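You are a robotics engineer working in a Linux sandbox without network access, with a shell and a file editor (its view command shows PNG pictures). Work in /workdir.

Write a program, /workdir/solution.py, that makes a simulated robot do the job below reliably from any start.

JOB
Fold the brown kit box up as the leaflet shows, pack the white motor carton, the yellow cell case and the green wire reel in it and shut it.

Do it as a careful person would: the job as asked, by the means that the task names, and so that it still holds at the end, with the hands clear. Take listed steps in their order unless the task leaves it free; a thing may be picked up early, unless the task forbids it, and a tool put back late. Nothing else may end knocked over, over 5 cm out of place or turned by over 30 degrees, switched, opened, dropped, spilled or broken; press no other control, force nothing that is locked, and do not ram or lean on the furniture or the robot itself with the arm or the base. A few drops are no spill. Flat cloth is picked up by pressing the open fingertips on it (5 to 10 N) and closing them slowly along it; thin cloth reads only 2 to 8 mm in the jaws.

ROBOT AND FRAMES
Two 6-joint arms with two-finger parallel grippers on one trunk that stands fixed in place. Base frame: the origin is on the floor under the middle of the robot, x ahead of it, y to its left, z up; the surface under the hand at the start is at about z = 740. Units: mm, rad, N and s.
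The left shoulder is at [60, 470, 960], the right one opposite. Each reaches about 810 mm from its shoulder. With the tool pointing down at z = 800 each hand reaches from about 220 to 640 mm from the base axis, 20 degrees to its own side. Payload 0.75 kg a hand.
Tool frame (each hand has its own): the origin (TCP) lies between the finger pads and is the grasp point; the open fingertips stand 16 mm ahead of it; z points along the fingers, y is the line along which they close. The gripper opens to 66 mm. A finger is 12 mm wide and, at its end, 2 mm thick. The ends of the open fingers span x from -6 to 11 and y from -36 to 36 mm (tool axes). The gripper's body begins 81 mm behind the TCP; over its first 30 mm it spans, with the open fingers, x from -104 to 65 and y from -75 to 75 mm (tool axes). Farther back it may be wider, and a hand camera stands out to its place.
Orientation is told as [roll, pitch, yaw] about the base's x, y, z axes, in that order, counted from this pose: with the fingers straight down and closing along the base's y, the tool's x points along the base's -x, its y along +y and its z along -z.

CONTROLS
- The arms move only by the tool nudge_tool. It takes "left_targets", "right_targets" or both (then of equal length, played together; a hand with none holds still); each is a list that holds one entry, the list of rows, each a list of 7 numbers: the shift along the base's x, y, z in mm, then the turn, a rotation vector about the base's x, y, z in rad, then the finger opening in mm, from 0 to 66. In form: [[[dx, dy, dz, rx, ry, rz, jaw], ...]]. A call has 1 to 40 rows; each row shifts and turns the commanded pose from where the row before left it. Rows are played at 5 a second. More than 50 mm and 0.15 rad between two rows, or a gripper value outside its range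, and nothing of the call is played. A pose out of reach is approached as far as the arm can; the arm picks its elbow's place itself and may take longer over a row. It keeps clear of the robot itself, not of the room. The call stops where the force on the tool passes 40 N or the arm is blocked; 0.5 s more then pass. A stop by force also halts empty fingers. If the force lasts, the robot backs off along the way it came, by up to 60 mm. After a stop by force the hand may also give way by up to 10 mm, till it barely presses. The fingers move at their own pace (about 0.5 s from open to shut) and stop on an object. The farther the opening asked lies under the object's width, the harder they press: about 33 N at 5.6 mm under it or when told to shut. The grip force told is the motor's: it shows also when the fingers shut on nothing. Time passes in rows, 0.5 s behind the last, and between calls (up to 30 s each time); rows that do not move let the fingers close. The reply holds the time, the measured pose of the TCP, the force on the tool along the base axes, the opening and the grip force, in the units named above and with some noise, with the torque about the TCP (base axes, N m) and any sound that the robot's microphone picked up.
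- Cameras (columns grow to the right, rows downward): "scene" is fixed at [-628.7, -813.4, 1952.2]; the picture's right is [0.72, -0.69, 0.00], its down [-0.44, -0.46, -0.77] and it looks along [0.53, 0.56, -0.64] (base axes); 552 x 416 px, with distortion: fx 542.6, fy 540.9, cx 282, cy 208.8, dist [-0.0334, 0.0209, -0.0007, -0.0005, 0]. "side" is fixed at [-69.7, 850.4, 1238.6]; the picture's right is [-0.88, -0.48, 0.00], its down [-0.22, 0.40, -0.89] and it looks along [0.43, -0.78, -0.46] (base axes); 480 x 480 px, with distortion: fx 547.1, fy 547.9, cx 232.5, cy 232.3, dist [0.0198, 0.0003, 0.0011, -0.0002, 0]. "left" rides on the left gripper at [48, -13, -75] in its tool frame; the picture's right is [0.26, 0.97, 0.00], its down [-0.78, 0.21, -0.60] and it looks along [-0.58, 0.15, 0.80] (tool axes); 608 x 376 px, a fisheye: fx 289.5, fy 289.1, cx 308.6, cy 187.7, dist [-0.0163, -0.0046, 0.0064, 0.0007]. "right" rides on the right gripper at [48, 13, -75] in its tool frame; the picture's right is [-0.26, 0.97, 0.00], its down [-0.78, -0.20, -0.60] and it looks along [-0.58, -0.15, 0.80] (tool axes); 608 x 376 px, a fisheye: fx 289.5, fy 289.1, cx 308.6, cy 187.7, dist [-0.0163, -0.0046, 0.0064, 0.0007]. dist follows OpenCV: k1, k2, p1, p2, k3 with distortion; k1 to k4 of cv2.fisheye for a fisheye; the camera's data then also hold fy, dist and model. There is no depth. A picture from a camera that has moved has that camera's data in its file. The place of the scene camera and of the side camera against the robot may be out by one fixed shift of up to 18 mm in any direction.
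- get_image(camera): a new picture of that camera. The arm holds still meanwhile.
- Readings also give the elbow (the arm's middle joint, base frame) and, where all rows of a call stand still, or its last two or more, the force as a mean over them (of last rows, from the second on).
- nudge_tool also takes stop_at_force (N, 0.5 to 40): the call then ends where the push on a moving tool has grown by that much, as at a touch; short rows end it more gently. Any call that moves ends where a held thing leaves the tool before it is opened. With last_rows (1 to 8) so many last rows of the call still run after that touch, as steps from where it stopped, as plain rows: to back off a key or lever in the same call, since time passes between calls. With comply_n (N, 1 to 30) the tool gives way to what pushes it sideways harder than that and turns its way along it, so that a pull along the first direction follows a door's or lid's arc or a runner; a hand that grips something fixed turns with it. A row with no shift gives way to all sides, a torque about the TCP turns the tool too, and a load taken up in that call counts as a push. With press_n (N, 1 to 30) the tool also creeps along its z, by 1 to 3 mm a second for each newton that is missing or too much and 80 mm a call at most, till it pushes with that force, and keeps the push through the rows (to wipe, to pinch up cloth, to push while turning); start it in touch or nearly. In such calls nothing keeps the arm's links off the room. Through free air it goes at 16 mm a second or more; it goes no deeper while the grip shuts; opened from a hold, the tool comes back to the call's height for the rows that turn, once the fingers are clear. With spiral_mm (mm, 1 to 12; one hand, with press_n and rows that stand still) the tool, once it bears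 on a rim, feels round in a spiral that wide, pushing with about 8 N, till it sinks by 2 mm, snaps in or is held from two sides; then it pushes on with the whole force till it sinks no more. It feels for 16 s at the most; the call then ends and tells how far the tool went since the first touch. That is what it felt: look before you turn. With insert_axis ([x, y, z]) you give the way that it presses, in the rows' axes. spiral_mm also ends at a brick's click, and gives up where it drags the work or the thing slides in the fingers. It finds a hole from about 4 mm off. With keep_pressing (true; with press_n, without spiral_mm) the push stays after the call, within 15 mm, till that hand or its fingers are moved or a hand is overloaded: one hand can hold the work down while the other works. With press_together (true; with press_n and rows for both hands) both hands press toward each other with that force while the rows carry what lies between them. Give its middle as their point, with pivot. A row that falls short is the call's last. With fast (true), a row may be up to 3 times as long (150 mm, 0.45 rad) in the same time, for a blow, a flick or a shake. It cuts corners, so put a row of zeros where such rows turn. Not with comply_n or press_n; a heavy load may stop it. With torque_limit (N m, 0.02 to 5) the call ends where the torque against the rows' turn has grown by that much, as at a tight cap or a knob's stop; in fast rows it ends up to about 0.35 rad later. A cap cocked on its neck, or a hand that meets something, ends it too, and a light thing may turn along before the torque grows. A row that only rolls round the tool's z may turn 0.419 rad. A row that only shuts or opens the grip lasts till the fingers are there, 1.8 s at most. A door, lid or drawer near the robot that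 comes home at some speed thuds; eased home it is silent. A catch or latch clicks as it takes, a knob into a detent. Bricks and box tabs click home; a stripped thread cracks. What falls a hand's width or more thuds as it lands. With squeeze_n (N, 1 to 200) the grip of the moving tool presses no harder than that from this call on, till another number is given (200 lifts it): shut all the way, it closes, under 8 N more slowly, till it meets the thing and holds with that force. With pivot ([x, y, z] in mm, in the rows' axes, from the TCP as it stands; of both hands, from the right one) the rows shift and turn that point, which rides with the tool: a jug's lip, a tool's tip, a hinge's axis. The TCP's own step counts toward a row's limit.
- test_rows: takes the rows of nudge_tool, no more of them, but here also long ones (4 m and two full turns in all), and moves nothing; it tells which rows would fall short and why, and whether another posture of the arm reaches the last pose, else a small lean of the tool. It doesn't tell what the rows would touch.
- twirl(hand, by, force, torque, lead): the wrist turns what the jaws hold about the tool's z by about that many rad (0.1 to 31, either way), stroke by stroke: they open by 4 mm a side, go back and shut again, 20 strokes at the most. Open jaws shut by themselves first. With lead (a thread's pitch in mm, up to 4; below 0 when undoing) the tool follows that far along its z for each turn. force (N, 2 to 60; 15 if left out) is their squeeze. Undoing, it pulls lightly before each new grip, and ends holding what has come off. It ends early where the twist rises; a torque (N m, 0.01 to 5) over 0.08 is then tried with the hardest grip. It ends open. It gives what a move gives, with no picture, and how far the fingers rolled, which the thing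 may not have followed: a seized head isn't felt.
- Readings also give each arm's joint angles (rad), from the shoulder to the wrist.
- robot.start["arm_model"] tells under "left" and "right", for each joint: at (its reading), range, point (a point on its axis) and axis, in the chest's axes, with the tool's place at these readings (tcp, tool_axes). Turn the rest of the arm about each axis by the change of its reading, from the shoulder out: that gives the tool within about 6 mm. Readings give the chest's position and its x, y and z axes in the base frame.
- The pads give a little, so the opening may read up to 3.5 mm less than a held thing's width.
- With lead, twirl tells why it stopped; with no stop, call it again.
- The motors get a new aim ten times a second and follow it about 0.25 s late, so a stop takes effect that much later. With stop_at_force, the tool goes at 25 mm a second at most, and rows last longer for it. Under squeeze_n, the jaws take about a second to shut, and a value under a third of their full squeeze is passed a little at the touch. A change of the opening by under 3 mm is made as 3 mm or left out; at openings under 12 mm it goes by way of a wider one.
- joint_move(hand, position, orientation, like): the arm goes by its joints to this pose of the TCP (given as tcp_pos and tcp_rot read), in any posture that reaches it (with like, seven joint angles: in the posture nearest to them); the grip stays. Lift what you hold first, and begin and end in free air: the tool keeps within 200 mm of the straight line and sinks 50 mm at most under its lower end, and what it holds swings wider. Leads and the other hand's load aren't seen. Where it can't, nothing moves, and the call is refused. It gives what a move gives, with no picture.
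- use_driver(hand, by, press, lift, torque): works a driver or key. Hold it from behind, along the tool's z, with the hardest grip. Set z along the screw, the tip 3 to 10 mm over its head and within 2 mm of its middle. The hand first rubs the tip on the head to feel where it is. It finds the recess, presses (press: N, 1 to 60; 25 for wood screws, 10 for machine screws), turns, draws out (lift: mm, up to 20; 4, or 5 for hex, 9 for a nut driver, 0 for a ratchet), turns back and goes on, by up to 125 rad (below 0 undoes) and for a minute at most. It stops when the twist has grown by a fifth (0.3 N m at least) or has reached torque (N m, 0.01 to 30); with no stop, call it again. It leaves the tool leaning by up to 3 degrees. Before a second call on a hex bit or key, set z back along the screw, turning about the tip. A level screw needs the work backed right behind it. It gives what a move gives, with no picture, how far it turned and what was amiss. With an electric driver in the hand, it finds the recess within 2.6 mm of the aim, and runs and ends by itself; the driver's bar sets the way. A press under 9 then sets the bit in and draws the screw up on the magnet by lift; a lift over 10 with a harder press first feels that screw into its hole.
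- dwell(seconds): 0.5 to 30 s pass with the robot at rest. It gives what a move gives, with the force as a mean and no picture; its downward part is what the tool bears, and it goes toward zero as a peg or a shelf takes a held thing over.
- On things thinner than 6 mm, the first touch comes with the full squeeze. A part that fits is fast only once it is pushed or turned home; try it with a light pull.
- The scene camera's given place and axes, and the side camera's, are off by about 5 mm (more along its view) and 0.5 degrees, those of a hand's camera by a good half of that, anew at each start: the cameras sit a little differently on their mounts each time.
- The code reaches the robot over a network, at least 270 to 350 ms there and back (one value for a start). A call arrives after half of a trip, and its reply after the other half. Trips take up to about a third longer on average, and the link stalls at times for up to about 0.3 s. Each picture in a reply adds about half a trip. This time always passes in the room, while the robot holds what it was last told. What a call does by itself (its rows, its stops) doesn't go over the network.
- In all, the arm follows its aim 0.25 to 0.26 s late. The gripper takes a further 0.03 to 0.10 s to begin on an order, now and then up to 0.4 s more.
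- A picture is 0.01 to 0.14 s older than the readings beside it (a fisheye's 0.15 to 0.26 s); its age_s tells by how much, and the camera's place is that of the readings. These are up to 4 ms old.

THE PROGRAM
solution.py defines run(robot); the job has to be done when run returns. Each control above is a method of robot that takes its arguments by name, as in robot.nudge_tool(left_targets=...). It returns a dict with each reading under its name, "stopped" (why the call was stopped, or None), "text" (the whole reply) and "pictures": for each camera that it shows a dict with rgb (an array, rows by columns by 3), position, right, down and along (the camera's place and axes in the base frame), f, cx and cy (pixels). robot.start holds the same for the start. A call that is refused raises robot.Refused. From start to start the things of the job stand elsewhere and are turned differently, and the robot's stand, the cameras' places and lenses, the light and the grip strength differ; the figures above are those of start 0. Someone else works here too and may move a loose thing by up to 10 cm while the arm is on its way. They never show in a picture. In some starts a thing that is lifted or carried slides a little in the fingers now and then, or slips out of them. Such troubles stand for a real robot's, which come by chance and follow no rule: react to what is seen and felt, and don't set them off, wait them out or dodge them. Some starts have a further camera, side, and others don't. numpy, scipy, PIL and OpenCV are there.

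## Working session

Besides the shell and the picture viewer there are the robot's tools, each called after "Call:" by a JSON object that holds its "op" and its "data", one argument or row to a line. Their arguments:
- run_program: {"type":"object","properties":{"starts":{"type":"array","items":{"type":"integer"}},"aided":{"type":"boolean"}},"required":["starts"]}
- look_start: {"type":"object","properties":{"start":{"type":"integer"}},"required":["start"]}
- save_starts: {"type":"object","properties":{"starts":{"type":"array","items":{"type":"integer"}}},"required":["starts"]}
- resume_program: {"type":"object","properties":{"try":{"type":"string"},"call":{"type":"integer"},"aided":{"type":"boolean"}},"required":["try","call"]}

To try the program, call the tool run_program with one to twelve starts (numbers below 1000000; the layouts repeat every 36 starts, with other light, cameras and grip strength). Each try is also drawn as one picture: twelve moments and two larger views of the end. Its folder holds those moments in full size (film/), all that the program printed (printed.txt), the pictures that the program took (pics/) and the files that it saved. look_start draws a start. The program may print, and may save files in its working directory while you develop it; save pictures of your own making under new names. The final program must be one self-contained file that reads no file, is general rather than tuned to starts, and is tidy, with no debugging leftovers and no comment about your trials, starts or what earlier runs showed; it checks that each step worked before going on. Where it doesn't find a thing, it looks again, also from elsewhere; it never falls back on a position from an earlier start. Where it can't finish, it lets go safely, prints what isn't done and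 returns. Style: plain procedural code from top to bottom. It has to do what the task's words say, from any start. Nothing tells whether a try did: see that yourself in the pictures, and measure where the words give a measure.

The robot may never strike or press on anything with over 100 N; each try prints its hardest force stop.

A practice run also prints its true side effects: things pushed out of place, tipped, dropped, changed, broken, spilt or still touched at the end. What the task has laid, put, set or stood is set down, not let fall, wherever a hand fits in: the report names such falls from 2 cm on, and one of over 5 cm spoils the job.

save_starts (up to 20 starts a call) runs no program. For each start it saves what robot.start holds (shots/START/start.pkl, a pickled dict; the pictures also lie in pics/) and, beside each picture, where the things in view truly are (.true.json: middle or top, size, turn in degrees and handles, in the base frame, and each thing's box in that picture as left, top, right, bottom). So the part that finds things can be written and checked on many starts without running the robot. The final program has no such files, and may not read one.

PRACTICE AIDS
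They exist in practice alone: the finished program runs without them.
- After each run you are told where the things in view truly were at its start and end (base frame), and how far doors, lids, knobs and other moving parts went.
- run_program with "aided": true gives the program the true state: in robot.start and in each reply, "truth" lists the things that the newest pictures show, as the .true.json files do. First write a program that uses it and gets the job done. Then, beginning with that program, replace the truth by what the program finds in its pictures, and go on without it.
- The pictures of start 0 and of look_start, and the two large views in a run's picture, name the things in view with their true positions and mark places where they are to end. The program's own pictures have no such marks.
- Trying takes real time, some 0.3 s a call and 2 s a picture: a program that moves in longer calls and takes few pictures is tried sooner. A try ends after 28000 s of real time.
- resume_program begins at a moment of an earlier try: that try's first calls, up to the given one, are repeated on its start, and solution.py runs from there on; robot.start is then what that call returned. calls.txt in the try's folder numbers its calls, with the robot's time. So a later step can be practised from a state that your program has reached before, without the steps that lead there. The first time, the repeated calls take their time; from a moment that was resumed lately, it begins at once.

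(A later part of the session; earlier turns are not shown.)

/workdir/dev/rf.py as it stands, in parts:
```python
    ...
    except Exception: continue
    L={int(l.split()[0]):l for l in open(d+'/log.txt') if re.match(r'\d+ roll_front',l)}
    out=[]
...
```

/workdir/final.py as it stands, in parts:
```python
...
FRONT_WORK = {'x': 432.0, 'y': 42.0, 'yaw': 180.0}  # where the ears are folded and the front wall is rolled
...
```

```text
truly, parts that move: brown kit box inner wall turns from 90 (shut) to 0 (open) degrees: 0 at the start, 0 to 140.1 on the way, 89.9 at the end; brown kit box wall top turns from 90 (shut) to 0 (open) degrees: -0 at the start, -0.2 to 91.6 on the way, 89.3 at the end; brown kit box right back ear turns from 90 (shut) to 0 (open) degrees: 0 at the start, -74.7 to 154.3 on the way, 89.6 at the end; brown kit box front wall turns from 90 (shut) to 0 (open) degrees: -0 at the start, -6.7 to 90.7 on the way, 89.4 at the end; brown kit box right front ear turns from 90 (shut) to 0 (open) degrees: -0 at the start, -74.7 to 154.2 on the way, 89.6 at the end; brown kit box right lid wing turns from 90 (shut) to 0 (open) degrees: 0 at the start, 0 to 138.6 on the way, 88 at the end; brown kit box back wall turns from 90 (shut) to 0 (open) degrees: -0 at the start, -2.2 to 90.5 on the way, 89.5 at the end; brown kit box left front ear turns from 90 (shut) to 0 (open) degrees: -0 at the start, -74.1 to 156.1 on the way, 89.6 at the end
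folding the side+ panel: the side+ panel slipped from the fingers
folding the side+ panel: the side+ panel slipped from the fingers
The box is folded, packed and shut.

start 22: the program ran to its end; ended at 1408 s after 740 calls; force stops 1, the hardest at 40 N; side effects: none; picture: runs/101_start22/film.png
truly, at the start (base frame, mm): brown kit box middle [459.0, 155.0, 741.0], turned -173.0 degrees; white motor carton middle [367.0, 404.0, 755.0], turned 84.0 degrees; brown kit box inside top [459.0, 153.0, 743.0], turned -173.0 degrees; yellow cell case middle [476.0, -411.0, 751.0], turned 143.0 degrees; green wire reel middle [454.0, 404.0, 754.0], turned 111.0 degrees; brown kit box right lid wing middle [388.0, -87.0, 741.0], turned to 0.0 degrees (shut 90.0, open 0.0); brown kit box right back ear middle [364.0, 26.0, 741.0], turned to 0.0 degrees (shut 90.0, open 0.0); brown kit box lid middle [488.0, -71.0, 741.0], turned to 0.0 degrees (shut 90.0, open 0.0); brown kit box back wall middle [474.0, 39.0, 741.0], turned to -0.0 degrees (shut 90.0, open 0.0); brown kit box lid flap middle [502.0, -176.0, 741.0], turned to 0.0 degrees (shut 90.0, open 0.0); brown kit box right side middle [349.0, 140.0, 741.0], turned to 0.0 degrees (shut 90.0, open 0.0); brown kit box inner wall middle [437.0, 325.0, 741.0], turned to 0.0 degrees (shut 90.0, open 0.0); brown kit box wall top middle [440.0, 298.0, 741.0], turned to -0.0 degrees (shut 90.0, open 0.0); brown kit box front wall middle [444.0, 270.0, 741.0], turned to -0.0 degrees (shut 90.0, open 0.0); brown kit box left lid wing middle [589.0, -61.0, 741.0], turned to 0.0 degrees (shut 90.0, open 0.0); brown kit box left front ear middle [554.0, 286.0, 741.0], turned to -0.0 degrees (shut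 90.0, open 0.0)
truly, at the end (base frame, mm): brown kit box middle [469.0, 9.0, 741.0], turned 90.0 degrees; white motor carton middle [484.0, 42.0, 758.0], turned 0.0 degrees; brown kit box inside top [467.0, 9.0, 743.0], turned 90.0 degrees; yellow cell case middle [483.0, -23.0, 754.0], turned 0.0 degrees; green wire reel middle [413.0, 10.0, 757.0], turned 126.0 degrees; brown kit box left lid wing middle [467.0, -74.0, 769.0], turned to 88.1 degrees (shut 90.0, open 0.0); brown kit box left side middle [469.0, -77.0, 766.0], turned to 91.3 degrees (shut 90.0, open 0.0); brown kit box right lid wing middle [466.0, 92.0, 769.0], turned to 88.0 degrees (shut 90.0, open 0.0); brown kit box right side middle [469.0, 95.0, 766.0], turned to 90.9 degrees (shut 90.0, open 0.0); brown kit box left back ear middle [380.0, -50.0, 765.0], turned to 89.6 degrees (shut 90.0, open 0.0); brown kit box right back ear middle [380.0, 67.0, 766.0], turned to 89.6 degrees (shut 90.0, open 0.0); brown kit box left front ear middle [557.0, -48.0, 765.0], turned to 89.6 degrees (shut 90.0, open 0.0); brown kit box right front ear middle [557.0, 66.0, 766.0], turned to 89.6 degrees (shut 90.0, open 0.0); brown kit box lid middle [464.0, 9.0, 788.0], turned to 91.8 degrees (shut 90.0, open 0.0); brown kit box back wall middle [377.0, 9.0, 766.0], turned to 89.9 degrees (shut 90.0, open 0.0); brown kit box wall top middle [557.0, 9.0, 791.0], turned to 87.5 degrees (shut 90.0, open 0.0)
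truly, parts that move: brown kit box right lid wing turns from 90 (shut) to 0 (open) degrees: 0 at the start, 0 to 130.1 on the way, 88 at the end; brown kit box right back ear turns from 90 (shut) to 0 (open) degrees: 0 at the start, -73.2 to 154.7 on the way, 89.6 at the end; brown kit box lid turns from 90 (shut) to 0 (open) degrees: 0 at the start, -1.1 to 91.8 on the way, 91.8 at the end; brown kit box back wall turns from 90 (shut) to 0 (open) degrees: -0 at the start, -2 to 90.5 on the way, 89.9 at the end; brown kit box lid flap turns from 90 (shut) to 0 (open) degrees: 0 at the start, 0 to 166 on the way, 96.8 at the end; brown kit box right side turns from 90 (shut) to 0 (open) degrees: 0 at the start, 0 to 159.3 on the way, 90.9 at the end; brown kit box inner wall turns from 90 (shut) to 0 (open) degrees: 0 at the start, 0 to 140.3 on the way, 91.7 at the end; brown kit box wall top turns from 90 (shut) to 0 (open) degrees: -0 at the start, -0 to 92 on the way, 87.5 at the end
folding the side+ panel: stopped in row 19 (left hand): the force on the tool passed its limit at 40 N (the readings are from after the stop); the commanded pose is now the measured one
folding the side+ panel: a finger is caught short of the side+ panel
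folding the side+ panel: the side+ panel slipped from the fingers
folding the side+ panel: a finger is caught short of the side+ panel
The box is folded, packed and shut.

start 23: the program ran to its end; ended at 1312 s after 712 calls; force stops 1, the hardest at 40 N; side effects: none; picture: runs/101_start23/film.png
truly, at the start (base frame, mm): brown kit box middle [421.0, 124.0, 741.0], turned 159.0 degrees; white motor carton middle [525.0, 350.0, 755.0], turned 141.0 degrees; brown kit box inside top [420.0, 122.0, 743.0], turned 159.0 degrees; yellow cell case middle [407.0, -469.0, 751.0], turned -96.0 degrees; green wire reel middle [289.0, 405.0, 754.0], turned 58.0 degrees; brown kit box right lid wing middle [243.0, -54.0, 741.0], turned to 0.0 degrees (shut 90.0, open 0.0); brown kit box right back ear middle [276.0, 56.0, 741.0], turned to 0.0 degrees (shut 90.0, open 0.0); brown kit box lid middle [339.0, -88.0, 741.0], turned to 0.0 degrees (shut 90.0, open 0.0); brown kit box back wall middle [379.0, 16.0, 741.0], turned to -0.0 degrees (shut 90.0, open 0.0); brown kit box right front ear middle [360.0, 274.0, 741.0], turned to -0.0 degrees (shut 90.0, open 0.0); brown kit box lid flap middle [300.0, -187.0, 741.0], turned to 0.0 degrees (shut 90.0, open 0.0); brown kit box left lid wing middle [432.0, -127.0, 741.0], turned to 0.0 degrees (shut 90.0, open 0.0); brown kit box inner wall middle [483.0, 284.0, 741.0], turned to 0.0 degrees (shut 90.0, open 0.0); brown kit box wall top middle [473.0, 258.0, 741.0], turned to -0.0 degrees (shut 90.0, open 0.0); brown kit box right side middle [317.0, 164.0, 741.0], turned to 0.0 degrees (shut 90.0, open 0.0); brown kit box front wall middle [463.0, 232.0, 741.0], turned to -0.0 degrees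 (shut 90.0, open 0.0)
truly, at the end (base frame, mm): brown kit box middle [454.0, 15.0, 741.0], turned 92.0 degrees; white motor carton middle [470.0, 50.0, 758.0], turned -178.0 degrees; brown kit box inside top [452.0, 15.0, 743.0], turned 92.0 degrees; yellow cell case middle [471.0, -15.0, 754.0], turned 1.0 degrees; green wire reel middle [398.0, 16.0, 757.0], turned 73.0 degrees; brown kit box left lid wing middle [454.0, -67.0, 769.0], turned to 88.1 degrees (shut 90.0, open 0.0); brown kit box left side middle [456.0, -70.0, 766.0], turned to 91.2 degrees (shut 90.0, open 0.0); brown kit box right lid wing middle [449.0, 98.0, 769.0], turned to 88.0 degrees (shut 90.0, open 0.0); brown kit box right side middle [451.0, 102.0, 766.0], turned to 90.5 degrees (shut 90.0, open 0.0); brown kit box left back ear middle [367.0, -46.0, 765.0], turned to 89.6 degrees (shut 90.0, open 0.0); brown kit box right back ear middle [363.0, 71.0, 766.0], turned to 89.6 degrees (shut 90.0, open 0.0); brown kit box left front ear middle [544.0, -38.0, 765.0], turned to 89.6 degrees (shut 90.0, open 0.0); brown kit box lid middle [448.0, 15.0, 788.0], turned to 91.9 degrees (shut 90.0, open 0.0); brown kit box right front ear middle [540.0, 75.0, 766.0], turned to 89.6 degrees (shut 90.0, open 0.0); brown kit box back wall middle [362.0, 13.0, 766.0], turned to 89.7 degrees (shut 90.0, open 0.0); brown kit box wall top middle [542.0, 18.0, 791.0], turned to 86.4 degrees (shut 90.0, open 0.0)
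truly, parts that move: brown kit box right lid wing turns from 90 (shut) to 0 (open) degrees: 0 at the start, 0 to 134.4 on the way, 88 at the end; brown kit box right back ear turns from 90 (shut) to 0 (open) degrees: 0 at the start, -75.7 to 154.4 on the way, 89.6 at the end; brown kit box lid turns from 90 (shut) to 0 (open) degrees: 0 at the start, -1.1 to 92 on the way, 91.9 at the end; brown kit box back wall turns from 90 (shut) to 0 (open) degrees: -0 at the start, -2.2 to 90.5 on the way, 89.7 at the end; brown kit box right front ear turns from 90 (shut) to 0 (open) degrees: -0 at the start, -75.7 to 154.9 on the way, 89.6 at the end; brown kit box lid flap turns from 90 (shut) to 0 (open) degrees: 0 at the start, 0 to 172 on the way, 99.9 at the end; brown kit box left lid wing turns from 90 (shut) to 0 (open) degrees: 0 at the start, 0 to 130.7 on the way, 88.1 at the end; brown kit box inner wall turns from 90 (shut) to 0 (open) degrees: 0 at the start, 0 to 140 on the way, 92.7 at the end
moving the motor carton aside: the motor carton is not in the fingers
folding the side+ panel: the side+ panel slipped from the fingers
folding the side- panel: stopped in row 26 (right hand): the force on the tool passed its limit at 40 N (the readings are from after the stop); the commanded pose is now the measured one
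The box is folded, packed and shut.

start 24: the program ran to its end; ended at 1253 s after 662 calls; force stops 0; side effects: none; picture: runs/101_start24/film.png
truly, at the start (base frame, mm): brown kit box middle [381.0, 131.0, 741.0], turned -165.0 degrees; white motor carton middle [327.0, 343.0, 755.0], turned -169.0 degrees; brown kit box inside top [382.0, 130.0, 743.0], turned -165.0 degrees; yellow cell case middle [473.0, -378.0, 751.0], turned 140.0 degrees; green wire reel middle [436.0, 473.0, 754.0], turned -85.0 degrees; brown kit box right back ear middle [303.0, -9.0, 741.0], turned to 0.0 degrees (shut 90.0, open 0.0); brown kit box back wall middle [411.0, 19.0, 741.0], turned to 0.0 degrees (shut 90.0, open 0.0); brown kit box right lid wing middle [342.0, -117.0, 741.0], turned to 0.0 degrees (shut 90.0, open 0.0); brown kit box lid middle [439.0, -88.0, 741.0], turned to 0.0 degrees (shut 90.0, open 0.0); brown kit box right side middle [274.0, 103.0, 741.0], turned to 0.0 degrees (shut 90.0, open 0.0); brown kit box left back ear middle [518.0, 48.0, 741.0], turned to 0.0 degrees (shut 90.0, open 0.0); brown kit box left lid wing middle [538.0, -66.0, 741.0], turned to 0.0 degrees (shut 90.0, open 0.0); brown kit box lid flap middle [466.0, -191.0, 741.0], turned to 0.0 degrees (shut 90.0, open 0.0); brown kit box left front ear middle [459.0, 273.0, 741.0], turned to -0.0 degrees (shut 90.0, open 0.0); brown kit box inner wall middle [338.0, 297.0, 741.0], turned to -0.0 degrees (shut 90.0, open 0.0); brown kit box wall top middle [345.0, 271.0, 741.0], turned to -0.0 degrees (shut 90.0, open 0.0)
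truly, at the end (base frame, mm): brown kit box middle [461.0, 3.0, 741.0], turned 91.0 degrees; white motor carton middle [477.0, 35.0, 758.0], turned 1.0 degrees; brown kit box inside top [459.0, 3.0, 743.0], turned 91.0 degrees; yellow cell case middle [475.0, -29.0, 754.0], turned 1.0 degrees; green wire reel middle [406.0, 2.0, 757.0], turned -83.0 degrees; brown kit box left lid wing middle [459.0, -80.0, 769.0], turned to 88.1 degrees (shut 90.0, open 0.0); brown kit box left side middle [463.0, -83.0, 766.0], turned to 91.3 degrees (shut 90.0, open 0.0); brown kit box right lid wing middle [455.0, 86.0, 769.0], turned to 88.0 degrees (shut 90.0, open 0.0); brown kit box right side middle [458.0, 89.0, 766.0], turned to 90.8 degrees (shut 90.0, open 0.0); brown kit box left back ear middle [374.0, -58.0, 765.0], turned to 89.5 degrees (shut 90.0, open 0.0); brown kit box right back ear middle [371.0, 59.0, 766.0], turned to 89.5 degrees (shut 90.0, open 0.0); brown kit box lid middle [454.0, 3.0, 788.0], turned to 93.3 degrees (shut 90.0, open 0.0); brown kit box right front ear middle [548.0, 62.0, 766.0], turned to 89.6 degrees (shut 90.0, open 0.0); brown kit box left front ear middle [550.0, -52.0, 765.0], turned to 89.6 degrees (shut 90.0, open 0.0); brown kit box back wall middle [368.0, 1.0, 766.0], turned to 88.4 degrees (shut 90.0, open 0.0); brown kit box wall top middle [549.0, 5.0, 791.0], turned to 85.4 degrees (shut 90.0, open 0.0)
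truly, parts that move: brown kit box right back ear turns from 90 (shut) to 0 (open) degrees: 0 at the start, -74.8 to 154.6 on the way, 89.5 at the end; brown kit box back wall turns from 90 (shut) to 0 (open) degrees: 0 at the start, -2.3 to 90.5 on the way, 88.4 at the end; brown kit box right lid wing turns from 90 (shut) to 0 (open) degrees: 0 at the start, 0 to 130.5 on the way, 88 at the end; brown kit box lid turns from 90 (shut) to 0 (open) degrees: 0 at the start, -1.1 to 93.5 on the way, 93.3 at the end; brown kit box right side turns from 90 (shut) to 0 (open) degrees: 0 at the start, 0 to 159.8 on the way, 90.8 at the end; brown kit box left back ear turns from 90 (shut) to 0 (open) degrees: 0 at the start, -75.9 to 156.1 on the way, 89.5 at the end; brown kit box left lid wing turns from 90 (shut) to 0 (open) degrees: 0 at the start, 0 to 129.2 on the way, 88.1 at the end; brown kit box lid flap turns from 90 (shut) to 0 (open) degrees: 0 at the start, 0 to 169 on the way, 98.2 at the end
moving the cell case aside: the cell case is not in the fingers
The box is folded, packed and shut.

start 25: the program ran to its end; ended at 1322 s after 722 calls; force stops 0; side effects: none; picture: runs/101_start25/film.png
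truly, at the start (base frame, mm): brown kit box middle [409.0, 84.0, 741.0], turned 158.0 degrees; white motor carton middle [381.0, 368.0, 755.0], turned 160.0 degrees; brown kit box inside top [408.0, 82.0, 743.0], turned 158.0 degrees; yellow cell case middle [359.0, -373.0, 751.0], turned 38.0 degrees; green wire reel middle [600.0, 307.0, 754.0], turned 99.0 degrees; brown kit box back wall middle [366.0, -24.0, 741.0], turned to -0.0 degrees (shut 90.0, open 0.0); brown kit box right back ear middle [263.0, 17.0, 741.0], turned to 0.0 degrees (shut 90.0, open 0.0); brown kit box lid middle [326.0, -128.0, 741.0], turned to 0.0 degrees (shut 90.0, open 0.0); brown kit box left back ear middle [470.0, -65.0, 741.0], turned to 0.0 degrees (shut 90.0, open 0.0); brown kit box right front ear middle [349.0, 234.0, 741.0], turned to -0.0 degrees (shut 90.0, open 0.0); brown kit box right lid wing middle [230.0, -94.0, 741.0], turned to 0.0 degrees (shut 90.0, open 0.0); brown kit box inner wall middle [472.0, 243.0, 741.0], turned to 0.0 degrees (shut 90.0, open 0.0); brown kit box wall top middle [462.0, 218.0, 741.0], turned to -0.0 degrees (shut 90.0, open 0.0); brown kit box front wall middle [452.0, 192.0, 741.0], turned to -0.0 degrees (shut 90.0, open 0.0); brown kit box left lid wing middle [418.0, -168.0, 741.0], turned to 0.0 degrees (shut 90.0, open 0.0); brown kit box right side middle [306.0, 125.0, 741.0], turned to 0.0 degrees (shut 90.0, open 0.0)
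truly, at the end (base frame, mm): brown kit box middle [454.0, 18.0, 741.0], turned 91.0 degrees; white motor carton middle [470.0, 52.0, 758.0], turned 1.0 degrees; brown kit box inside top [452.0, 18.0, 743.0], turned 91.0 degrees; yellow cell case middle [469.0, -15.0, 754.0], turned -180.0 degrees; green wire reel middle [401.0, 19.0, 757.0], turned 130.0 degrees; brown kit box right side middle [453.0, 104.0, 766.0], turned to 90.6 degrees (shut 90.0, open 0.0); brown kit box right lid wing middle [451.0, 101.0, 768.0], turned to 88.0 degrees (shut 90.0, open 0.0); brown kit box left side middle [455.0, -68.0, 766.0], turned to 91.4 degrees (shut 90.0, open 0.0); brown kit box left lid wing middle [453.0, -65.0, 768.0], turned to 88.1 degrees (shut 90.0, open 0.0); brown kit box right back ear middle [365.0, 75.0, 766.0], turned to 89.7 degrees (shut 90.0, open 0.0); brown kit box left back ear middle [367.0, -42.0, 765.0], turned to 89.7 degrees (shut 90.0, open 0.0); brown kit box right front ear middle [542.0, 76.0, 766.0], turned to 89.6 degrees (shut 90.0, open 0.0); brown kit box lid middle [449.0, 18.0, 787.0], turned to 91.8 degrees (shut 90.0, open 0.0); brown kit box left front ear middle [543.0, -37.0, 765.0], turned to 89.6 degrees (shut 90.0, open 0.0); brown kit box back wall middle [363.0, 17.0, 766.0], turned to 90.2 degrees (shut 90.0, open 0.0); brown kit box wall top middle [543.0, 19.0, 791.0], turned to 86.4 degrees (shut 90.0, open 0.0)
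truly, parts that move: brown kit box back wall turns from 90 (shut) to 0 (open) degrees: -0 at the start, -2.2 to 90.5 on the way, 90.2 at the end; brown kit box right back ear turns from 90 (shut) to 0 (open) degrees: 0 at the start, -73.1 to 154.2 on the way, 89.7 at the end; brown kit box lid turns from 90 (shut) to 0 (open) degrees: 0 at the start, -1.1 to 91.9 on the way, 91.8 at the end; brown kit box left back ear turns from 90 (shut) to 0 (open) degrees: 0 at the start, -76 to 155.4 on the way, 89.7 at the end; brown kit box right front ear turns from 90 (shut) to 0 (open) degrees: -0 at the start, -73.1 to 154.4 on the way, 89.6 at the end; brown kit box right lid wing turns from 90 (shut) to 0 (open) degrees: 0 at the start, 0 to 129.5 on the way, 88 at the end; brown kit box inner wall turns from 90 (shut) to 0 (open) degrees: 0 at the start, 0 to 139.5 on the way, 92.8 at the end; brown kit box wall top turns from 90 (shut) to 0 (open) degrees: -0 at the start, -0.1 to 93.9 on the way, 86.4 at the end
folding the side+ panel: the side+ panel slipped from the fingers
The box is folded, packed and shut.

start 26: the program ran to its end; ended at 1212 s after 643 calls; force stops 0; side effects: none; picture: runs/101_start26/film.png
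truly, at the start (base frame, mm): brown kit box middle [414.0, 55.0, 741.0], turned 166.0 degrees; white motor carton middle [483.0, 337.0, 755.0], turned 172.0 degrees; brown kit box inside top [414.0, 53.0, 743.0], turned 166.0 degrees; yellow cell case middle [324.0, -419.0, 751.0], turned -168.0 degrees; green wire reel middle [366.0, 291.0, 754.0], turned -172.0 degrees; brown kit box right front ear middle [335.0, 196.0, 741.0], turned to -0.0 degrees (shut 90.0, open 0.0); brown kit box wall top middle [450.0, 195.0, 741.0], turned to -0.0 degrees (shut 90.0, open 0.0); brown kit box inner wall middle [456.0, 221.0, 741.0], turned to 0.0 degrees (shut 90.0, open 0.0); brown kit box front wall middle [443.0, 168.0, 741.0], turned to -0.0 degrees (shut 90.0, open 0.0); brown kit box right side middle [306.0, 82.0, 741.0], turned to 0.0 degrees (shut 90.0, open 0.0); brown kit box right back ear middle [278.0, -30.0, 741.0], turned to 0.0 degrees (shut 90.0, open 0.0); brown kit box left front ear middle [551.0, 142.0, 741.0], turned to -0.0 degrees (shut 90.0, open 0.0); brown kit box right lid wing middle [260.0, -144.0, 741.0], turned to 0.0 degrees (shut 90.0, open 0.0); brown kit box back wall middle [386.0, -58.0, 741.0], turned to -0.0 degrees (shut 90.0, open 0.0); brown kit box lid middle [359.0, -166.0, 741.0], turned to 0.0 degrees (shut 90.0, open 0.0); brown kit box left side middle [522.0, 28.0, 741.0], turned to 0.0 degrees (shut 90.0, open 0.0)
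truly, at the end (base frame, mm): brown kit box middle [457.0, 10.0, 741.0], turned 91.0 degrees; white motor carton middle [473.0, 42.0, 758.0], turned 2.0 degrees; brown kit box inside top [456.0, 10.0, 743.0], turned 91.0 degrees; yellow cell case middle [473.0, -23.0, 754.0], turned 1.0 degrees; green wire reel middle [403.0, 7.0, 757.0], turned -156.0 degrees; brown kit box left lid wing middle [457.0, -73.0, 769.0], turned to 88.0 degrees (shut 90.0, open 0.0); brown kit box left side middle [459.0, -76.0, 766.0], turned to 91.0 degrees (shut 90.0, open 0.0); brown kit box right lid wing middle [453.0, 92.0, 769.0], turned to 88.0 degrees (shut 90.0, open 0.0); brown kit box right side middle [455.0, 96.0, 766.0], turned to 90.5 degrees (shut 90.0, open 0.0); brown kit box left back ear middle [370.0, -51.0, 765.0], turned to 89.6 degrees (shut 90.0, open 0.0); brown kit box right back ear middle [368.0, 66.0, 766.0], turned to 89.6 degrees (shut 90.0, open 0.0); box leaflet middle [682.0, -126.0, 873.0], turned -97.0 degrees; brown kit box lid middle [452.0, 10.0, 788.0], turned to 91.8 degrees (shut 90.0, open 0.0); brown kit box right front ear middle [544.0, 69.0, 766.0], turned to 89.6 degrees (shut 90.0, open 0.0); brown kit box left front ear middle [547.0, -45.0, 765.0], turned to 89.6 degrees (shut 90.0, open 0.0); brown kit box back wall middle [366.0, 8.0, 766.0], turned to 89.9 degrees (shut 90.0, open 0.0)
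truly, parts that move: brown kit box right front ear turns from 90 (shut) to 0 (open) degrees: -0 at the start, -76.2 to 154.4 on the way, 89.6 at the end; brown kit box wall top turns from 90 (shut) to 0 (open) degrees: -0 at the start, -0.2 to 92.6 on the way, 85.5 at the end; brown kit box inner wall turns from 90 (shut) to 0 (open) degrees: 0 at the start, 0 to 139 on the way, 93.6 at the end; brown kit box front wall turns from 90 (shut) to 0 (open) degrees: -0 at the start, -5.2 to 90.7 on the way, 89.4 at the end; brown kit box right side turns from 90 (shut) to 0 (open) degrees: 0 at the start, 0 to 160.2 on the way, 90.5 at the end; brown kit box right back ear turns from 90 (shut) to 0 (open) degrees: 0 at the start, -76.2 to 154.4 on the way, 89.6 at the end; brown kit box left front ear turns from 90 (shut) to 0 (open) degrees: -0 at the start, -75.5 to 155.2 on the way, 89.6 at the end; brown kit box right lid wing turns from 90 (shut) to 0 (open) degrees: 0 at the start, 0 to 133.5 on the way, 88 at the end
The box is folded, packed and shut.
```

```bash
cd /workdir
grep -v " go \|GLANCE" runs/101_start16/log.txt | awk '/roll_front/{f=1} f' | grep "press_tabs\|pinch_wall\|LOOK\|front_wall" | head -24 | sed 's/ side+=.*//; s/r\[[^]]*\]//g; s/stopped in row/STOP/; s/the force on the tool.*//' | cut -c1-200; grep -c "click, click" runs/101_start*/log.txt runs/099_start*/log.txt | cut -d/ -f2,3 | sed 's/\/log.txt//' | xargs; grep -h "heard" runs/101_start*/log.txt | sed 's/.*heard/heard/' | sort | uniq -c
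```

```text
324 pinch_wall:994 l [-43.3 -82.0 22.2] d[1.7 6.1 2.2]  F[-6 8 -2] g15.0  
332 press_tabs:1007 l [-44.4 -89.9 19.2] d[0.6 -1.8 0.2]  F[-0 -1 9] g9.0 | r [67.9 -82.1 44.2] d[3.1 4.8 -9.8]  F[-1 4 13] g0.0  
334 press_tabs:1013 l [-43.9 -89.4 16.0] d[1.1 -1.3 -1.0]  F[5 -3 4] g15.7  
336 press_tabs:1018 l [-43.1 -89.6 17.0] d[1.9 -1.5 -2.0]  F[-2 3 0] g15.4 | r [66.4 -86.8 80.3] d[1.6 0.0 1.3]  F[0 2 -4] g0.0  
340 press_tabs:1007 l [-42.9 -90.5 15.4] d[2.1 -2.4 -3.6]  F[0 -2 4] g9.6 | r [65.7 -89.7 55.5] d[0.9 0.6 1.4]  F[0 2 17] g0.0  
342 press_tabs:1012 l [-43.8 -90.9 14.9] d[1.2 -2.8 -2.1]  F[0 -0 13] g8.6 | r [66.2 -89.8 54.0] d[1.4 0.6 0.9]  F[1 2 27] g0.0  
344 press_tabs:1012 l [-43.4 -90.5 14.4] d[1.6 -2.4 -2.6]  F[-0 0 13] g8.6 | r [66.4 -89.9 54.4] d[1.6 0.5 1.3]  F[5 17 31] g0.0  
346 press_tabs:1012 l [-43.0 -90.9 13.4] d[2.0 -2.8 -3.6]  F[1 0 13] g8.6 | r [66.3 -89.4 53.6] d[1.5 1.0 0.6]  F[5 18 33] g0.0  
348 press_tabs:1012 l [-43.0 -90.9 12.3] d[2.0 -2.8 -4.7]  F[-1 1 -1] g8.6 | r [64.0 -89.6 55.0] d[-0.8 0.8 2.0]  F[-3 -8 0] g0.0 STOP 3 (right hand): 
350 press_tabs:1018 l [-45.8 -88.5 18.6] d[-0.8 -0.4 -0.4]  F[-1 -1 -4] g14.7 | r [67.6 -90.3 78.1] d[2.8 0.1 -0.9]  F[-3 -8 -3] g0.0  
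362 LOOK ('front',) [424.7 44.3 181.6] err [0.8 -4.4 -0.7] front=92/90 top=83/80 inner=97/100
366 take_front_wall:1077 l [50.7 -86.4 21.6] d[0.7 1.6 -0.4]  F[-1 -1 5] g8.6  
370 leave_front_wall:1084 l [50.1 -88.1 84.3] d[0.1 -0.1 -0.7]  F[1 -1 -6] g27.8  
374 LOOK () [398.9 170.9 180.6] err [1.0 -4.8 -0.5] front=92/90 top=83/78 inner=97/101
399 LOOK ('wing+',) [400.5 171.8 180.9] err [1.8 -4.8 -0.7] front=92/90 top=83/78 inner=97/101
403 take_front_wall:1077 l [51.6 -89.0 20.2] d[1.6 -1.0 -1.8]  F[-1 0 4] g8.6  
407 leave_front_wall:1084 l [50.2 -87.0 83.9] d[0.2 1.0 -1.1]  F[0 -1 -5] g27.8  
411 LOOK () [420.1 171.4 180.6] err [1.3 -4.8 -0.5] front=92/90 top=83/76 inner=97/103
436 LOOK ('wing+',) [423.0 174.1 181.3] err [1.6 -5.2 -0.7] front=92/90 top=83/76 inner=97/103
440 take_front_wall:1077 l [50.9 -88.1 20.8] d[0.9 -0.1 -1.2]  F[-0 -1 5] g8.6  
444 leave_front_wall:1084 l [50.0 -86.8 83.2] d[-0.0 1.2 -1.8]  F[1 -1 -5] g27.8  
448 LOOK () [400.1 172.6 181.2] err [0.9 -4.7 -0.5] front=92/90 top=83/74 inner=97/104
473 LOOK ('wing+',) [402.6 174.2 181.5] err [1.9 -4.8 -0.7] front=92/90 top=83/74 inner=97/104
477 take_front_wall:1077 l [49.9 -87.6 20.9] d[-0.1 0.4 -1.1]  F[-2 2 6] g8.6  
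101_start16:1 101_start19:1 101_start20:1 101_start21:1 101_start22:1 101_start23:1 101_start24:1 101_start25:1 101_start26:1 101_start47:1 099_start13:1 099_start14:1 099_start15:1 099_start16:1 099_start17:1 099_start18:1 099_start19:1 099_start20:0 099_start47:1 099_start5:1
     10 heard: click, click']
```

```bash
cd /workdir; ls; wc -l src/*.py; cat src/p6_fold.py
```

```text
cache
dev
final.py
geo.py
m.png
m2.png
pics
runs
shots
solution.py
src
start0
summ.py
  145 src/p1_head.py
  152 src/p2_move.py
  289 src/p3_see.py
   55 src/p4_find.py
  182 src/p5_look.py
  293 src/p6_fold.py
  194 src/p7_pack.py
  107 src/p8_run.py
 1417 total

# ---------------------------------------------------------------- folding

WORK = {'x': 408.0, 'y': 64.0, 'yaw': 180.0}        # where the side walls and the lid are raised
FRONT_WORK = {'x': 432.0, 'y': 42.0, 'yaw': 180.0}  # where the ears are folded and the front wall is rolled
LID_WORK = {'x': 400.0, 'y': 168.0, 'yaw': 180.0}   # where the lid's flaps are folded
TRAY = {'x': 454.0, 'y': 15.0, 'yaw': 90.0}         # where the tray is packed and shut, its lid toward the robot

# For each flap: the hand that bends it and its lean, a point of its crease, its outward heading, its length, and
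# the place and the lean of the other hand, which holds the blank down.
FLAPS = {'side+': ('right', (-90, 4), (86.5, 56), 0, 49, (-60, -20), (90, 36, -50)),
         'side-': ('left', (90, 8), (-86.5, -66), 180, 49, (54, 10), (-90, 34, -45)),
         'inner': ('left', (180, 3), (0, -147.4), -90, 45.6, (0, 25), (-90, 35, -82)),
         'wing+': ('right', (-90, 6), (82, 278), 0, 40.5, (-66, 233), (90, 45, -55)),
         'wing-': ('right', (-90, 6), (-82, 278), 180, 40.5, (62, 233), (90, 30, 98)),
         'flap': ('right', (180, 3), (-28, 313.5), 90, 40.2, (0, 172), (90, 38, 0))}


def pose(tip, axes, jaw, push=(0, 0, 0), at=TIP):
    """A pose of a path, given in the box frame."""
    return world(tip), turned(axes), jaw, turned(np.array(push, float)), at


def lies_at(goal, within):
    return max(abs(BOX['x'] - goal['x']), abs(BOX['y'] - goal['y']), 3.6 * abs(wrapped(BOX['yaw'] - goal['yaw']))) < within


def drag_blank(goal):
    """Slides the blank to a place under the shut fingertips of both hands."""
    def finger(hand, spot, z, force=0, drag=(0, 0, 0)):
        leant = eased(hand, world([*spot, z]), lean(-80 * SIDE[hand], 10, 90 * SIDE[hand]))
        return (*leant, 0, force * (0.55 * np.array(drag) - [0, 0, 1]))

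    def awkward(hand, spot):
        """Prefers the middle of the bottom or of the lid, over the table and within easy reach."""
        tip = world([*spot, 0])
        far = np.hypot(*(tip - shoulder(hand))[:2])
        return abs(spot[0]) + abs(spot[1] - 87 + 122 * SIDE[hand]) + 5 * max(0, 330 - tip[0]) + 3 * max(0, far - 590)

    spots = {hand: min(((x, y) for x in range(-60, 61, 15) for y in ys), key=lambda spot: awkward(hand, spot))
             for hand, ys in (('left', (-35, -65, -115) if BOX['side+'] < 40 else (-25,)), ('right', (150, 180, 210)))}
    for hand in SIDE:
        travel({hand: finger(hand, spots[hand], 25)})
    follow({hand: [finger(hand, spots[hand], *key) for key in ((14,), (7,), (3, 3), (3, 7), (3, 7))] for hand in SIDE},
           squeeze_n=200)
    paths = {hand: [] for hand in SIDE}
    for place in poses_between(dict(BOX), goal):
        before = {hand: world([*spots[hand], 3]) for hand in SIDE}
        BOX.update(place)
        for hand in SIDE:
            paths[hand].append(finger(hand, spots[hand], 3, 7, unit(world([*spots[hand], 3]) - before[hand])))
    follow({hand: paths[hand] + paths[hand][-1:] * 2 + [finger(hand, spots[hand], z) for z in (3, 12, 40, 70)]
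            for hand in SIDE})


def pin(hand, spot, leaning, force):
    """Holds the blank down with shut fingertips."""
    axes = eased(hand, world([*spot, 3]), turned(lean(*leaning)))[1]
    travel({hand: (world([*spot, 25]), axes, 0)})
    follow({hand: [(world([*spot, z]), axes, 0, (0, 0, -push))
                   for z, push in ((14, 0), (7, 0), (3, 0), (3, 4), (3, 8), (3, force), (3, force))]}, squeeze_n=200)


def start_flap(name):
    """Breaks the crease of a flat flap: one pad pushes on its edge, then the hand pinches it and rolls inward."""
    hand, leaning, crease, outward, length, held, _ = FLAPS[name]
    frame, apart, most = turn('z', outward), length + 16, 36 if name == 'inner' else 24
    to_holder = unit(np.r_[held - length * heading(outward) - crease, 0])

    def at(roll, clear=0, rise=0, inward=0, down=0, jaw=16):
        """The inner fingertip 16 mm inside the crease and the outer one at the edge, the lower one on its ground."""
        rolled = frame @ turn('y', -roll)
        half, axes = rolled @ [apart / 2, 0, 0], rolled @ frame.T @ lean(*leaning)
        z = max(3, -apart * heading(roll)[1]) + 5 * heading(leaning[1])[1] + rise
        return pose(np.r_[crease, z] + frame @ [clear - 16, 0, 0] + half, axes, min(length + jaw, 66),
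                    inward * to_holder - [0, 0, down], TIP + axes.T @ half * np.clip(-roll / 2 - 1.3, -1, 1))

    travel({hand: at(-6, 0, 105)})
    glance(hand)
    travel({hand: at(-6, 9, 25)})
    follow({hand: [at(-6, 9, rise, 0, down) for rise, down in ((14, 0), (8, 0), (3, 0), (0, 3), (0, 6), (0, 8))]
            + [at(-6, clear, 0, 3, 8) for clear in (7, 5, 3, 1, 0)] + [at(-6, 0, 0, inward, 8) for inward in (5, 7, 9, 11, 11)]},
           squeeze_n=200)
    if local(tip_pose(hand, joints(hand))[0])[:2] @ heading(outward) > local(aim(hand)[0])[:2] @ heading(outward) + 5:
        raise Trouble(f'a finger is caught short of the {name} panel')
    follow({hand: [at(roll, 0, 0, 10, down) for roll, down in ((-4.5, 8), (-3, 9), (-1.5, 11))]
            + [at(-0.5, 0, 0, 10, 14, jaw) for jaw in (16, 1, 1, 1, 1)]
            + [at(roll, 0, 0, 10, 14, 1) for roll in np.r_[1:most:1.5, most, most]]}, squeeze_n=14)
    if LINK['reply'][real(hand) + '_gripper_force'] < 4:
        raise Trouble(f'the {name} panel slipped from the fingers')
    BOX[name] = 13
    follow({hand: [at(most * (1 + 2 * share) / 3, 0, 0, 10 * share, 14 * share, 1) for share in (0.8, 0.5, 0.2, 0)]
            + [at(most / 3, clear, rise, 0, 0, 22) for clear, rise in ((0, 1), (0, 1), (3, 3), (8, 8), (10, 22))]})


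def overbend(angle):
    """How far a crease has to be bent to come to rest at this angle."""
    return angle / 0.6 + 12


def bend_flap(name, peak, attempt):
    """One pad bends a flap over to the peak angle, while the other hand holds the blank."""
    hand, leaning, crease, outward, length, _, _ = FLAPS[name]
    frame, origin = turn('z', outward), np.r_[crease, 1.5]
    rolled = frame @ turn('y', 6)
    axes = rolled @ frame.T @ lean(*leaning)

    def at(angle, clear=0, share=1, rise=0):
        """The outer pad on the flap at this angle, or clear outside it, with a share of the force that it takes."""
        (c, s), arm, apart = heading(angle), length - 8, np.interp(angle, [40, 95], [60, 18])
        if angle < 90:
            x, z = length * c + 1.5 * s, max(length * s - 1.5 * c - 8, -1)
            push = [-share * np.interp(angle, [30, 70], [9, 3.5]), 0, 0]
        else:
            x, z = arm * c + 1.5 * s, arm * s - 1.5 * c
            force = share * ((1.25 * angle + 22) / arm + (length > 45) * np.interp(angle, [125, 145], [0, 8]))
            push = [-force * s, 0, force * c]
        half = rolled @ [apart / 2, 0, 0]
        return pose(origin + frame @ [x + clear, 0, z + 5 * heading(leaning[1])[1] + rise] - half, axes, apart,
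                    frame @ push, TIP + axes.T @ half)

    pin(OTHER[hand], *FLAPS[name][5:], 20)
    if BOX[name] < 20 + 20 * (attempt % 2):
        start_flap(name)
    first, angles = BOX[name], np.r_[12:36:3, 36:130:6, 130:peak:2, peak, peak]
    travel({hand: at(first, 10, 0, 25)}, TABLE + (30 if first == 13 else 105))
    approach = ((10, 0, 14), (10, 0, 6), (9, 0, 1), (6, 0, 0), (3, 0, 0), (0, 0.1, 0), (0, 0.3, 0))
    follow({hand: [at(first, *key) for key in approach]
            + [at(angle, 0, min(1, 0.3 + (angle - first) / 16)) for angle in angles[(angles > first) & (angles <= peak)]]},
           squeeze_n=200)
    LINK['robot'].dwell(seconds=2)
    BOX[name] = 0.6 * (peak - 12)
    BOX.update({ear: -38 for ear in PANELS if PANELS[ear][0] == name})
    back = 95 if peak > 130 else 0.6 * peak
    follow({hand: [at(angle, 0, (angle - back) / (peak - back)) for angle in np.linspace(peak, back, 9)[1:]]
            + [at(back, clear, 0, rise) for clear, rise in ((6, 0), (10, 2), (11, 12), (11, 30), (11, 55))]})
    lift(OTHER[hand], 70)


def fold_ear(name, peak):
    """Pinches an ear of an upright side wall from above and turns it in."""
    sx, sy = 1 if name[-1] == '+' else -1, -1 if name.startswith('front') else 1
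    hand, radius = ('left', 42) if sy < 0 else ('right', 39)
    pin(OTHER[hand], (0, 225 if sy < 0 else -165), (100 * sy, 10, 90 * sy), 8)

    def at(angle, jaw, z=30):
        tip = np.array([86.5 * sx, 88 * sy, 0]) + turn('z', angle * sx * sy) @ [0, sy * radius, z]
        return (*eased(hand, world(tip), turned(lean((90 + max(angle, -10)) * sx * sy, 0))), jaw)

    found, first = np.clip(BOX[name], -30, 90), np.clip(BOX[name], -10, 90)
    travel({hand: at(found, 56, 70)})
    follow({hand: [at(found, 56, z) for z in (55, 42, 30, 30)] + [at(first, jaw) for jaw in (50, 30, 0, 0, 0)]}, squeeze_n=200)
    if not 1 < gap(hand) < 8:
        raise Trouble(f'the {name} panel is not between the fingers')
    follow({hand: [at(angle, 0) for angle in np.r_[np.linspace(first, peak, 24)[1:], peak]]})
    LINK['robot'].dwell(seconds=2)
    BOX[name] = 88
    follow({hand: [at(angle, 0) for angle in np.linspace(peak, 88, 9)[1:]] + [at(88, 24, z) for z in (30, 30, 45, 65, 90)]})
    lift(OTHER[hand])


def astride(inside, z, tilt, apart, inward=0, down=0, jaw=None):
    """The left hand over the front wall: its inner fingertip so far inside the crease, the hand leaning out by tilt."""
    rolled = turn('x', tilt)
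    half, axes = rolled @ [0, apart / 2, 0], rolled @ lean(180, 3)
    return pose([-45, inside - 91.5, z] - half, axes, apart if jaw is None else jaw, (0, inward, -down), TIP + axes.T @ half)


def pinch_wall(z):
    closing = (18, 19), (15, 16), (12, 13), *[(8.4, 10)] * 4
    follow({'left': [astride(inside, z, 0, apart, 0, 3, 0) for inside, apart in closing]})


def press_tabs(y):
    """While the left hand holds the front wall closed, the right presses on its top until the tabs click home."""
    def ridge(z, force=0):
        return world([66, y, z]) + 2 * np.sign(axes[2, 1]) * axes[:, 1], axes, 0, (0, 0, -force)

    def on_ridge():
        return local(tip_pose('right', joints('right'))[0])[2] > 47

    axes = eased('right', world([66, y, 52]), turned(lean(225, 32, -90)), 1.0)[1]
    travel({'right': ridge(72)}, 812)
    follow({'right': [ridge(*key) for key in ((66,), (62,), (58,), (56, 4), (55, 8), (54, 12), (53, 16))],
            'left': [astride(8.4, 19, 0, 10, 0, 3, 0)]}, squeeze_n=8)
    try:
        for force in (24, 28, 31, 33, 35):
            if 'click' not in LINK['heard'] and on_ridge():
                follow({'right': [ridge(52, force - less) for less in (3, 1, 0)], 'left': [astride(8.4, 17, 0, 10, 0, 10, 0)]})
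        follow({'left': [astride(8.4, 17, 0, 10, 0, 0, jaw) for jaw in (0, 12, 12, 15, 15)]})
        if 'click' in LINK['heard']:
            follow({'right': [ridge(51, force) for force in (26, 28, 28, 28)]})
    except Trouble as why:
        print(f'pressing the tabs home: {why}')
    follow({'right': [ridge(*key) for key in ((53, 12), (55, 4), (60,), (68,), (78,))], 'left': [astride(8.4, 19, 0, 10, jaw=15)]})
    for hand in SIDE:
        correct_command(hand, joints(hand))
    return 'click' in LINK['heard']


def roll_front():
    """Raises the front wall, rolls its inner wall over the ears, pinches both and presses the tabs home."""
    pin('right', *FLAPS['inner'][5:], 20)
    LINK['heard'] = ''
    if BOX['front'] + BOX['inner'] < 22:
        start_flap('inner')
    if BOX['front'] < 30:   # the shut fingers push the wall up from under its edge and open on the way over it
        rise = [(-120, 12, 31, 0, 0, 0), (-109, 2.5, 31, 0, 0, 0), (-105, 2.5, 31, 0, 1, 0), (-98, 6, 33, 0, 3, 0),
                (-90, 22, 35, 0, 3, 0), (-79, 40, 35, 0, 2, 0), (-60, 55, 35, 0, 2, 0), (-38, 63, 35, 0, 1, 0),
                (-30, 67, 35, 30, 1, 0), (-22, 70, 35, 62, 1, 0), (0, 70, 35, 62, 1, 0), (16, 68, 35, 62, 1, 1),
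                (31, 62, 35, 55, 2, 2)]
    else:                   # the outer finger sets the wall upright while the inner one stays clear above it
        rise = [(-14, 92, 45, 66, 0, 0), (-8, 80, 45, 66, 0, 0), (12, 80, 45, 66, 1, 0), (28, 80, 45, 66, 3, 0),
                (43, 80, 45, 66, 4, 0), (41, 67, 38, 55, 4, 1)]
    roll = [(35, 54, 30, 44, 2, 4), (34, 44, 22, 39.5, 0, 7), (31, 35, 17, 35, 0, 7), (25, 27, 10, 28, 0, 5),
            (20, 22, 4, 22, 0, 3)]
    travel({'left': astride(*rise[0])})
    BOX.update(front=52, top=39, inner=78)
    follow({'left': [astride(*key) for key in between(rise + roll, 3)]}, squeeze_n=200)
    pinch_wall(20)
    lift('right', 75)
    for z in (12, 9):       # a weak grip needs the longer lever near the inner wall's edge
        if gap('left') > 13:
            follow({'left': [astride(20, height, 0, 24, 0, 2) for height in np.linspace(20, z, 4)]})
            pinch_wall(z)
            LINK['reply'] = LINK['robot'].dwell(seconds=4)
    if not 5 < gap('left') < 13:
        raise Trouble('the inner wall did not close')
    follow({'left': [astride(8.4, 19, 0, 10, 0, 3, 0)] * 2}, squeeze_n=8)
    wall = local(tip_pose('left', joints('left'))[0])[1]
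    if any(press_tabs(wall + aside) for aside in (1.3, -2.2, -5.5, 4.5)):
        BOX.update(front=90, top=92, inner=87)
    follow({'left': [astride(8.4, z, 0, 10, jaw=jaw) for z, jaw in ((20, 30), (20, 50), (40, 50), (65, 50), (85, 50))]},
           squeeze_n=200)
    lift('right')


def on_lid(back, lid, along, outside=0):
    """A point so far along the lid and outside it, with the back wall and the lid at these angles."""
    c, s = heading(back + lid)
    return np.r_[0, [91.5, 1.5] + 49.1 * heading(back) + along * np.array([c, s]) + outside * np.array([s, -c])]


def tipped(point, angle):
    return turn('x', angle) @ np.add(point, [0, 93, 0]) - [0, 93, 0]


def on_front_wall(hand, tilt, z=22, jaw=0, angle=0):
    return pose(tipped([50 * SIDE[hand], -88, z], angle), turn('x', angle) @ lean(90 + 90 * SIDE[hand], tilt), jaw)


def take_front_wall(hand, tilt, squeeze):
    travel({hand: on_front_wall(hand, tilt, 75, 36)})
    follow({hand: [on_front_wall(hand, tilt, z, jaw) for z, jaw in ((58, 36), (40, 36), (28, 34), (22, 20), *[(22, 0)] * 5)]},
           squeeze_n=squeeze)
    if not 5 < gap(hand) < 14:
        raise Trouble('the front wall is not between the fingers')


def leave_front_wall(hand, tilt):
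    follow({hand: [on_front_wall(hand, tilt, z, 28) for z in (22, 22, 22, 40, 60, 85)]}, squeeze_n=200)


def raise_lid():
    """Tips the tray by its front wall so that a finger gets under the lid, and creases back wall and lid upward."""
    def under(angle, back, lid, clear=0):
        tilt = np.interp(angle + back + lid, [30, 80], [45, 35])
        slope = max(angle + back + lid, 114 - tilt)
        edge = tipped(on_lid(back, lid, 173, 1.5), angle)
        return pose(edge + np.r_[-10, (clear + 2) * heading(slope - 90) - 18 * heading(slope)], lean(-105, tilt, 90), 0)

    take_front_wall('left', 4, 22)
    follow({'left': [on_front_wall('left', 4, angle=angle) for angle in np.linspace(0, 22, 8)]})
    travel({'right': under(22, -6, -3, 35)}, 900)
    keys = between([(22, -6, -3, 35), (22, -6, -3, 0), (22, 6, 4, 0), (18, 22, 10, 0), (10, 42, 12, 0), (3, 66, 12, 0),
                    (0, 90, 14, 0), (0, 90, 30, 0), (0, 90, 47, 0)], 4)
    follow({'right': [under(*key) for key in keys], 'left': [on_front_wall('left', 4, angle=key[0]) for key in keys]})
    BOX.update(back=38, lid=18)
    follow({'right': [under(0, *key) for key in between([(90, 47, 0), (72, 34, 0), (52, 20, 0), (44, 18, 45)], 4)]})
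    lift('right')
    leave_front_wall('left', 4)


def slide_tray(goal):
    take_front_wall('left', 26, 12)
    path = []
    for place in poses_between(dict(BOX), goal, 14):
        BOX.update(place)
        path.append(on_front_wall('left', 26))
    follow({'left': path + path[-1:]})
    leave_front_wall('left', 26)
```

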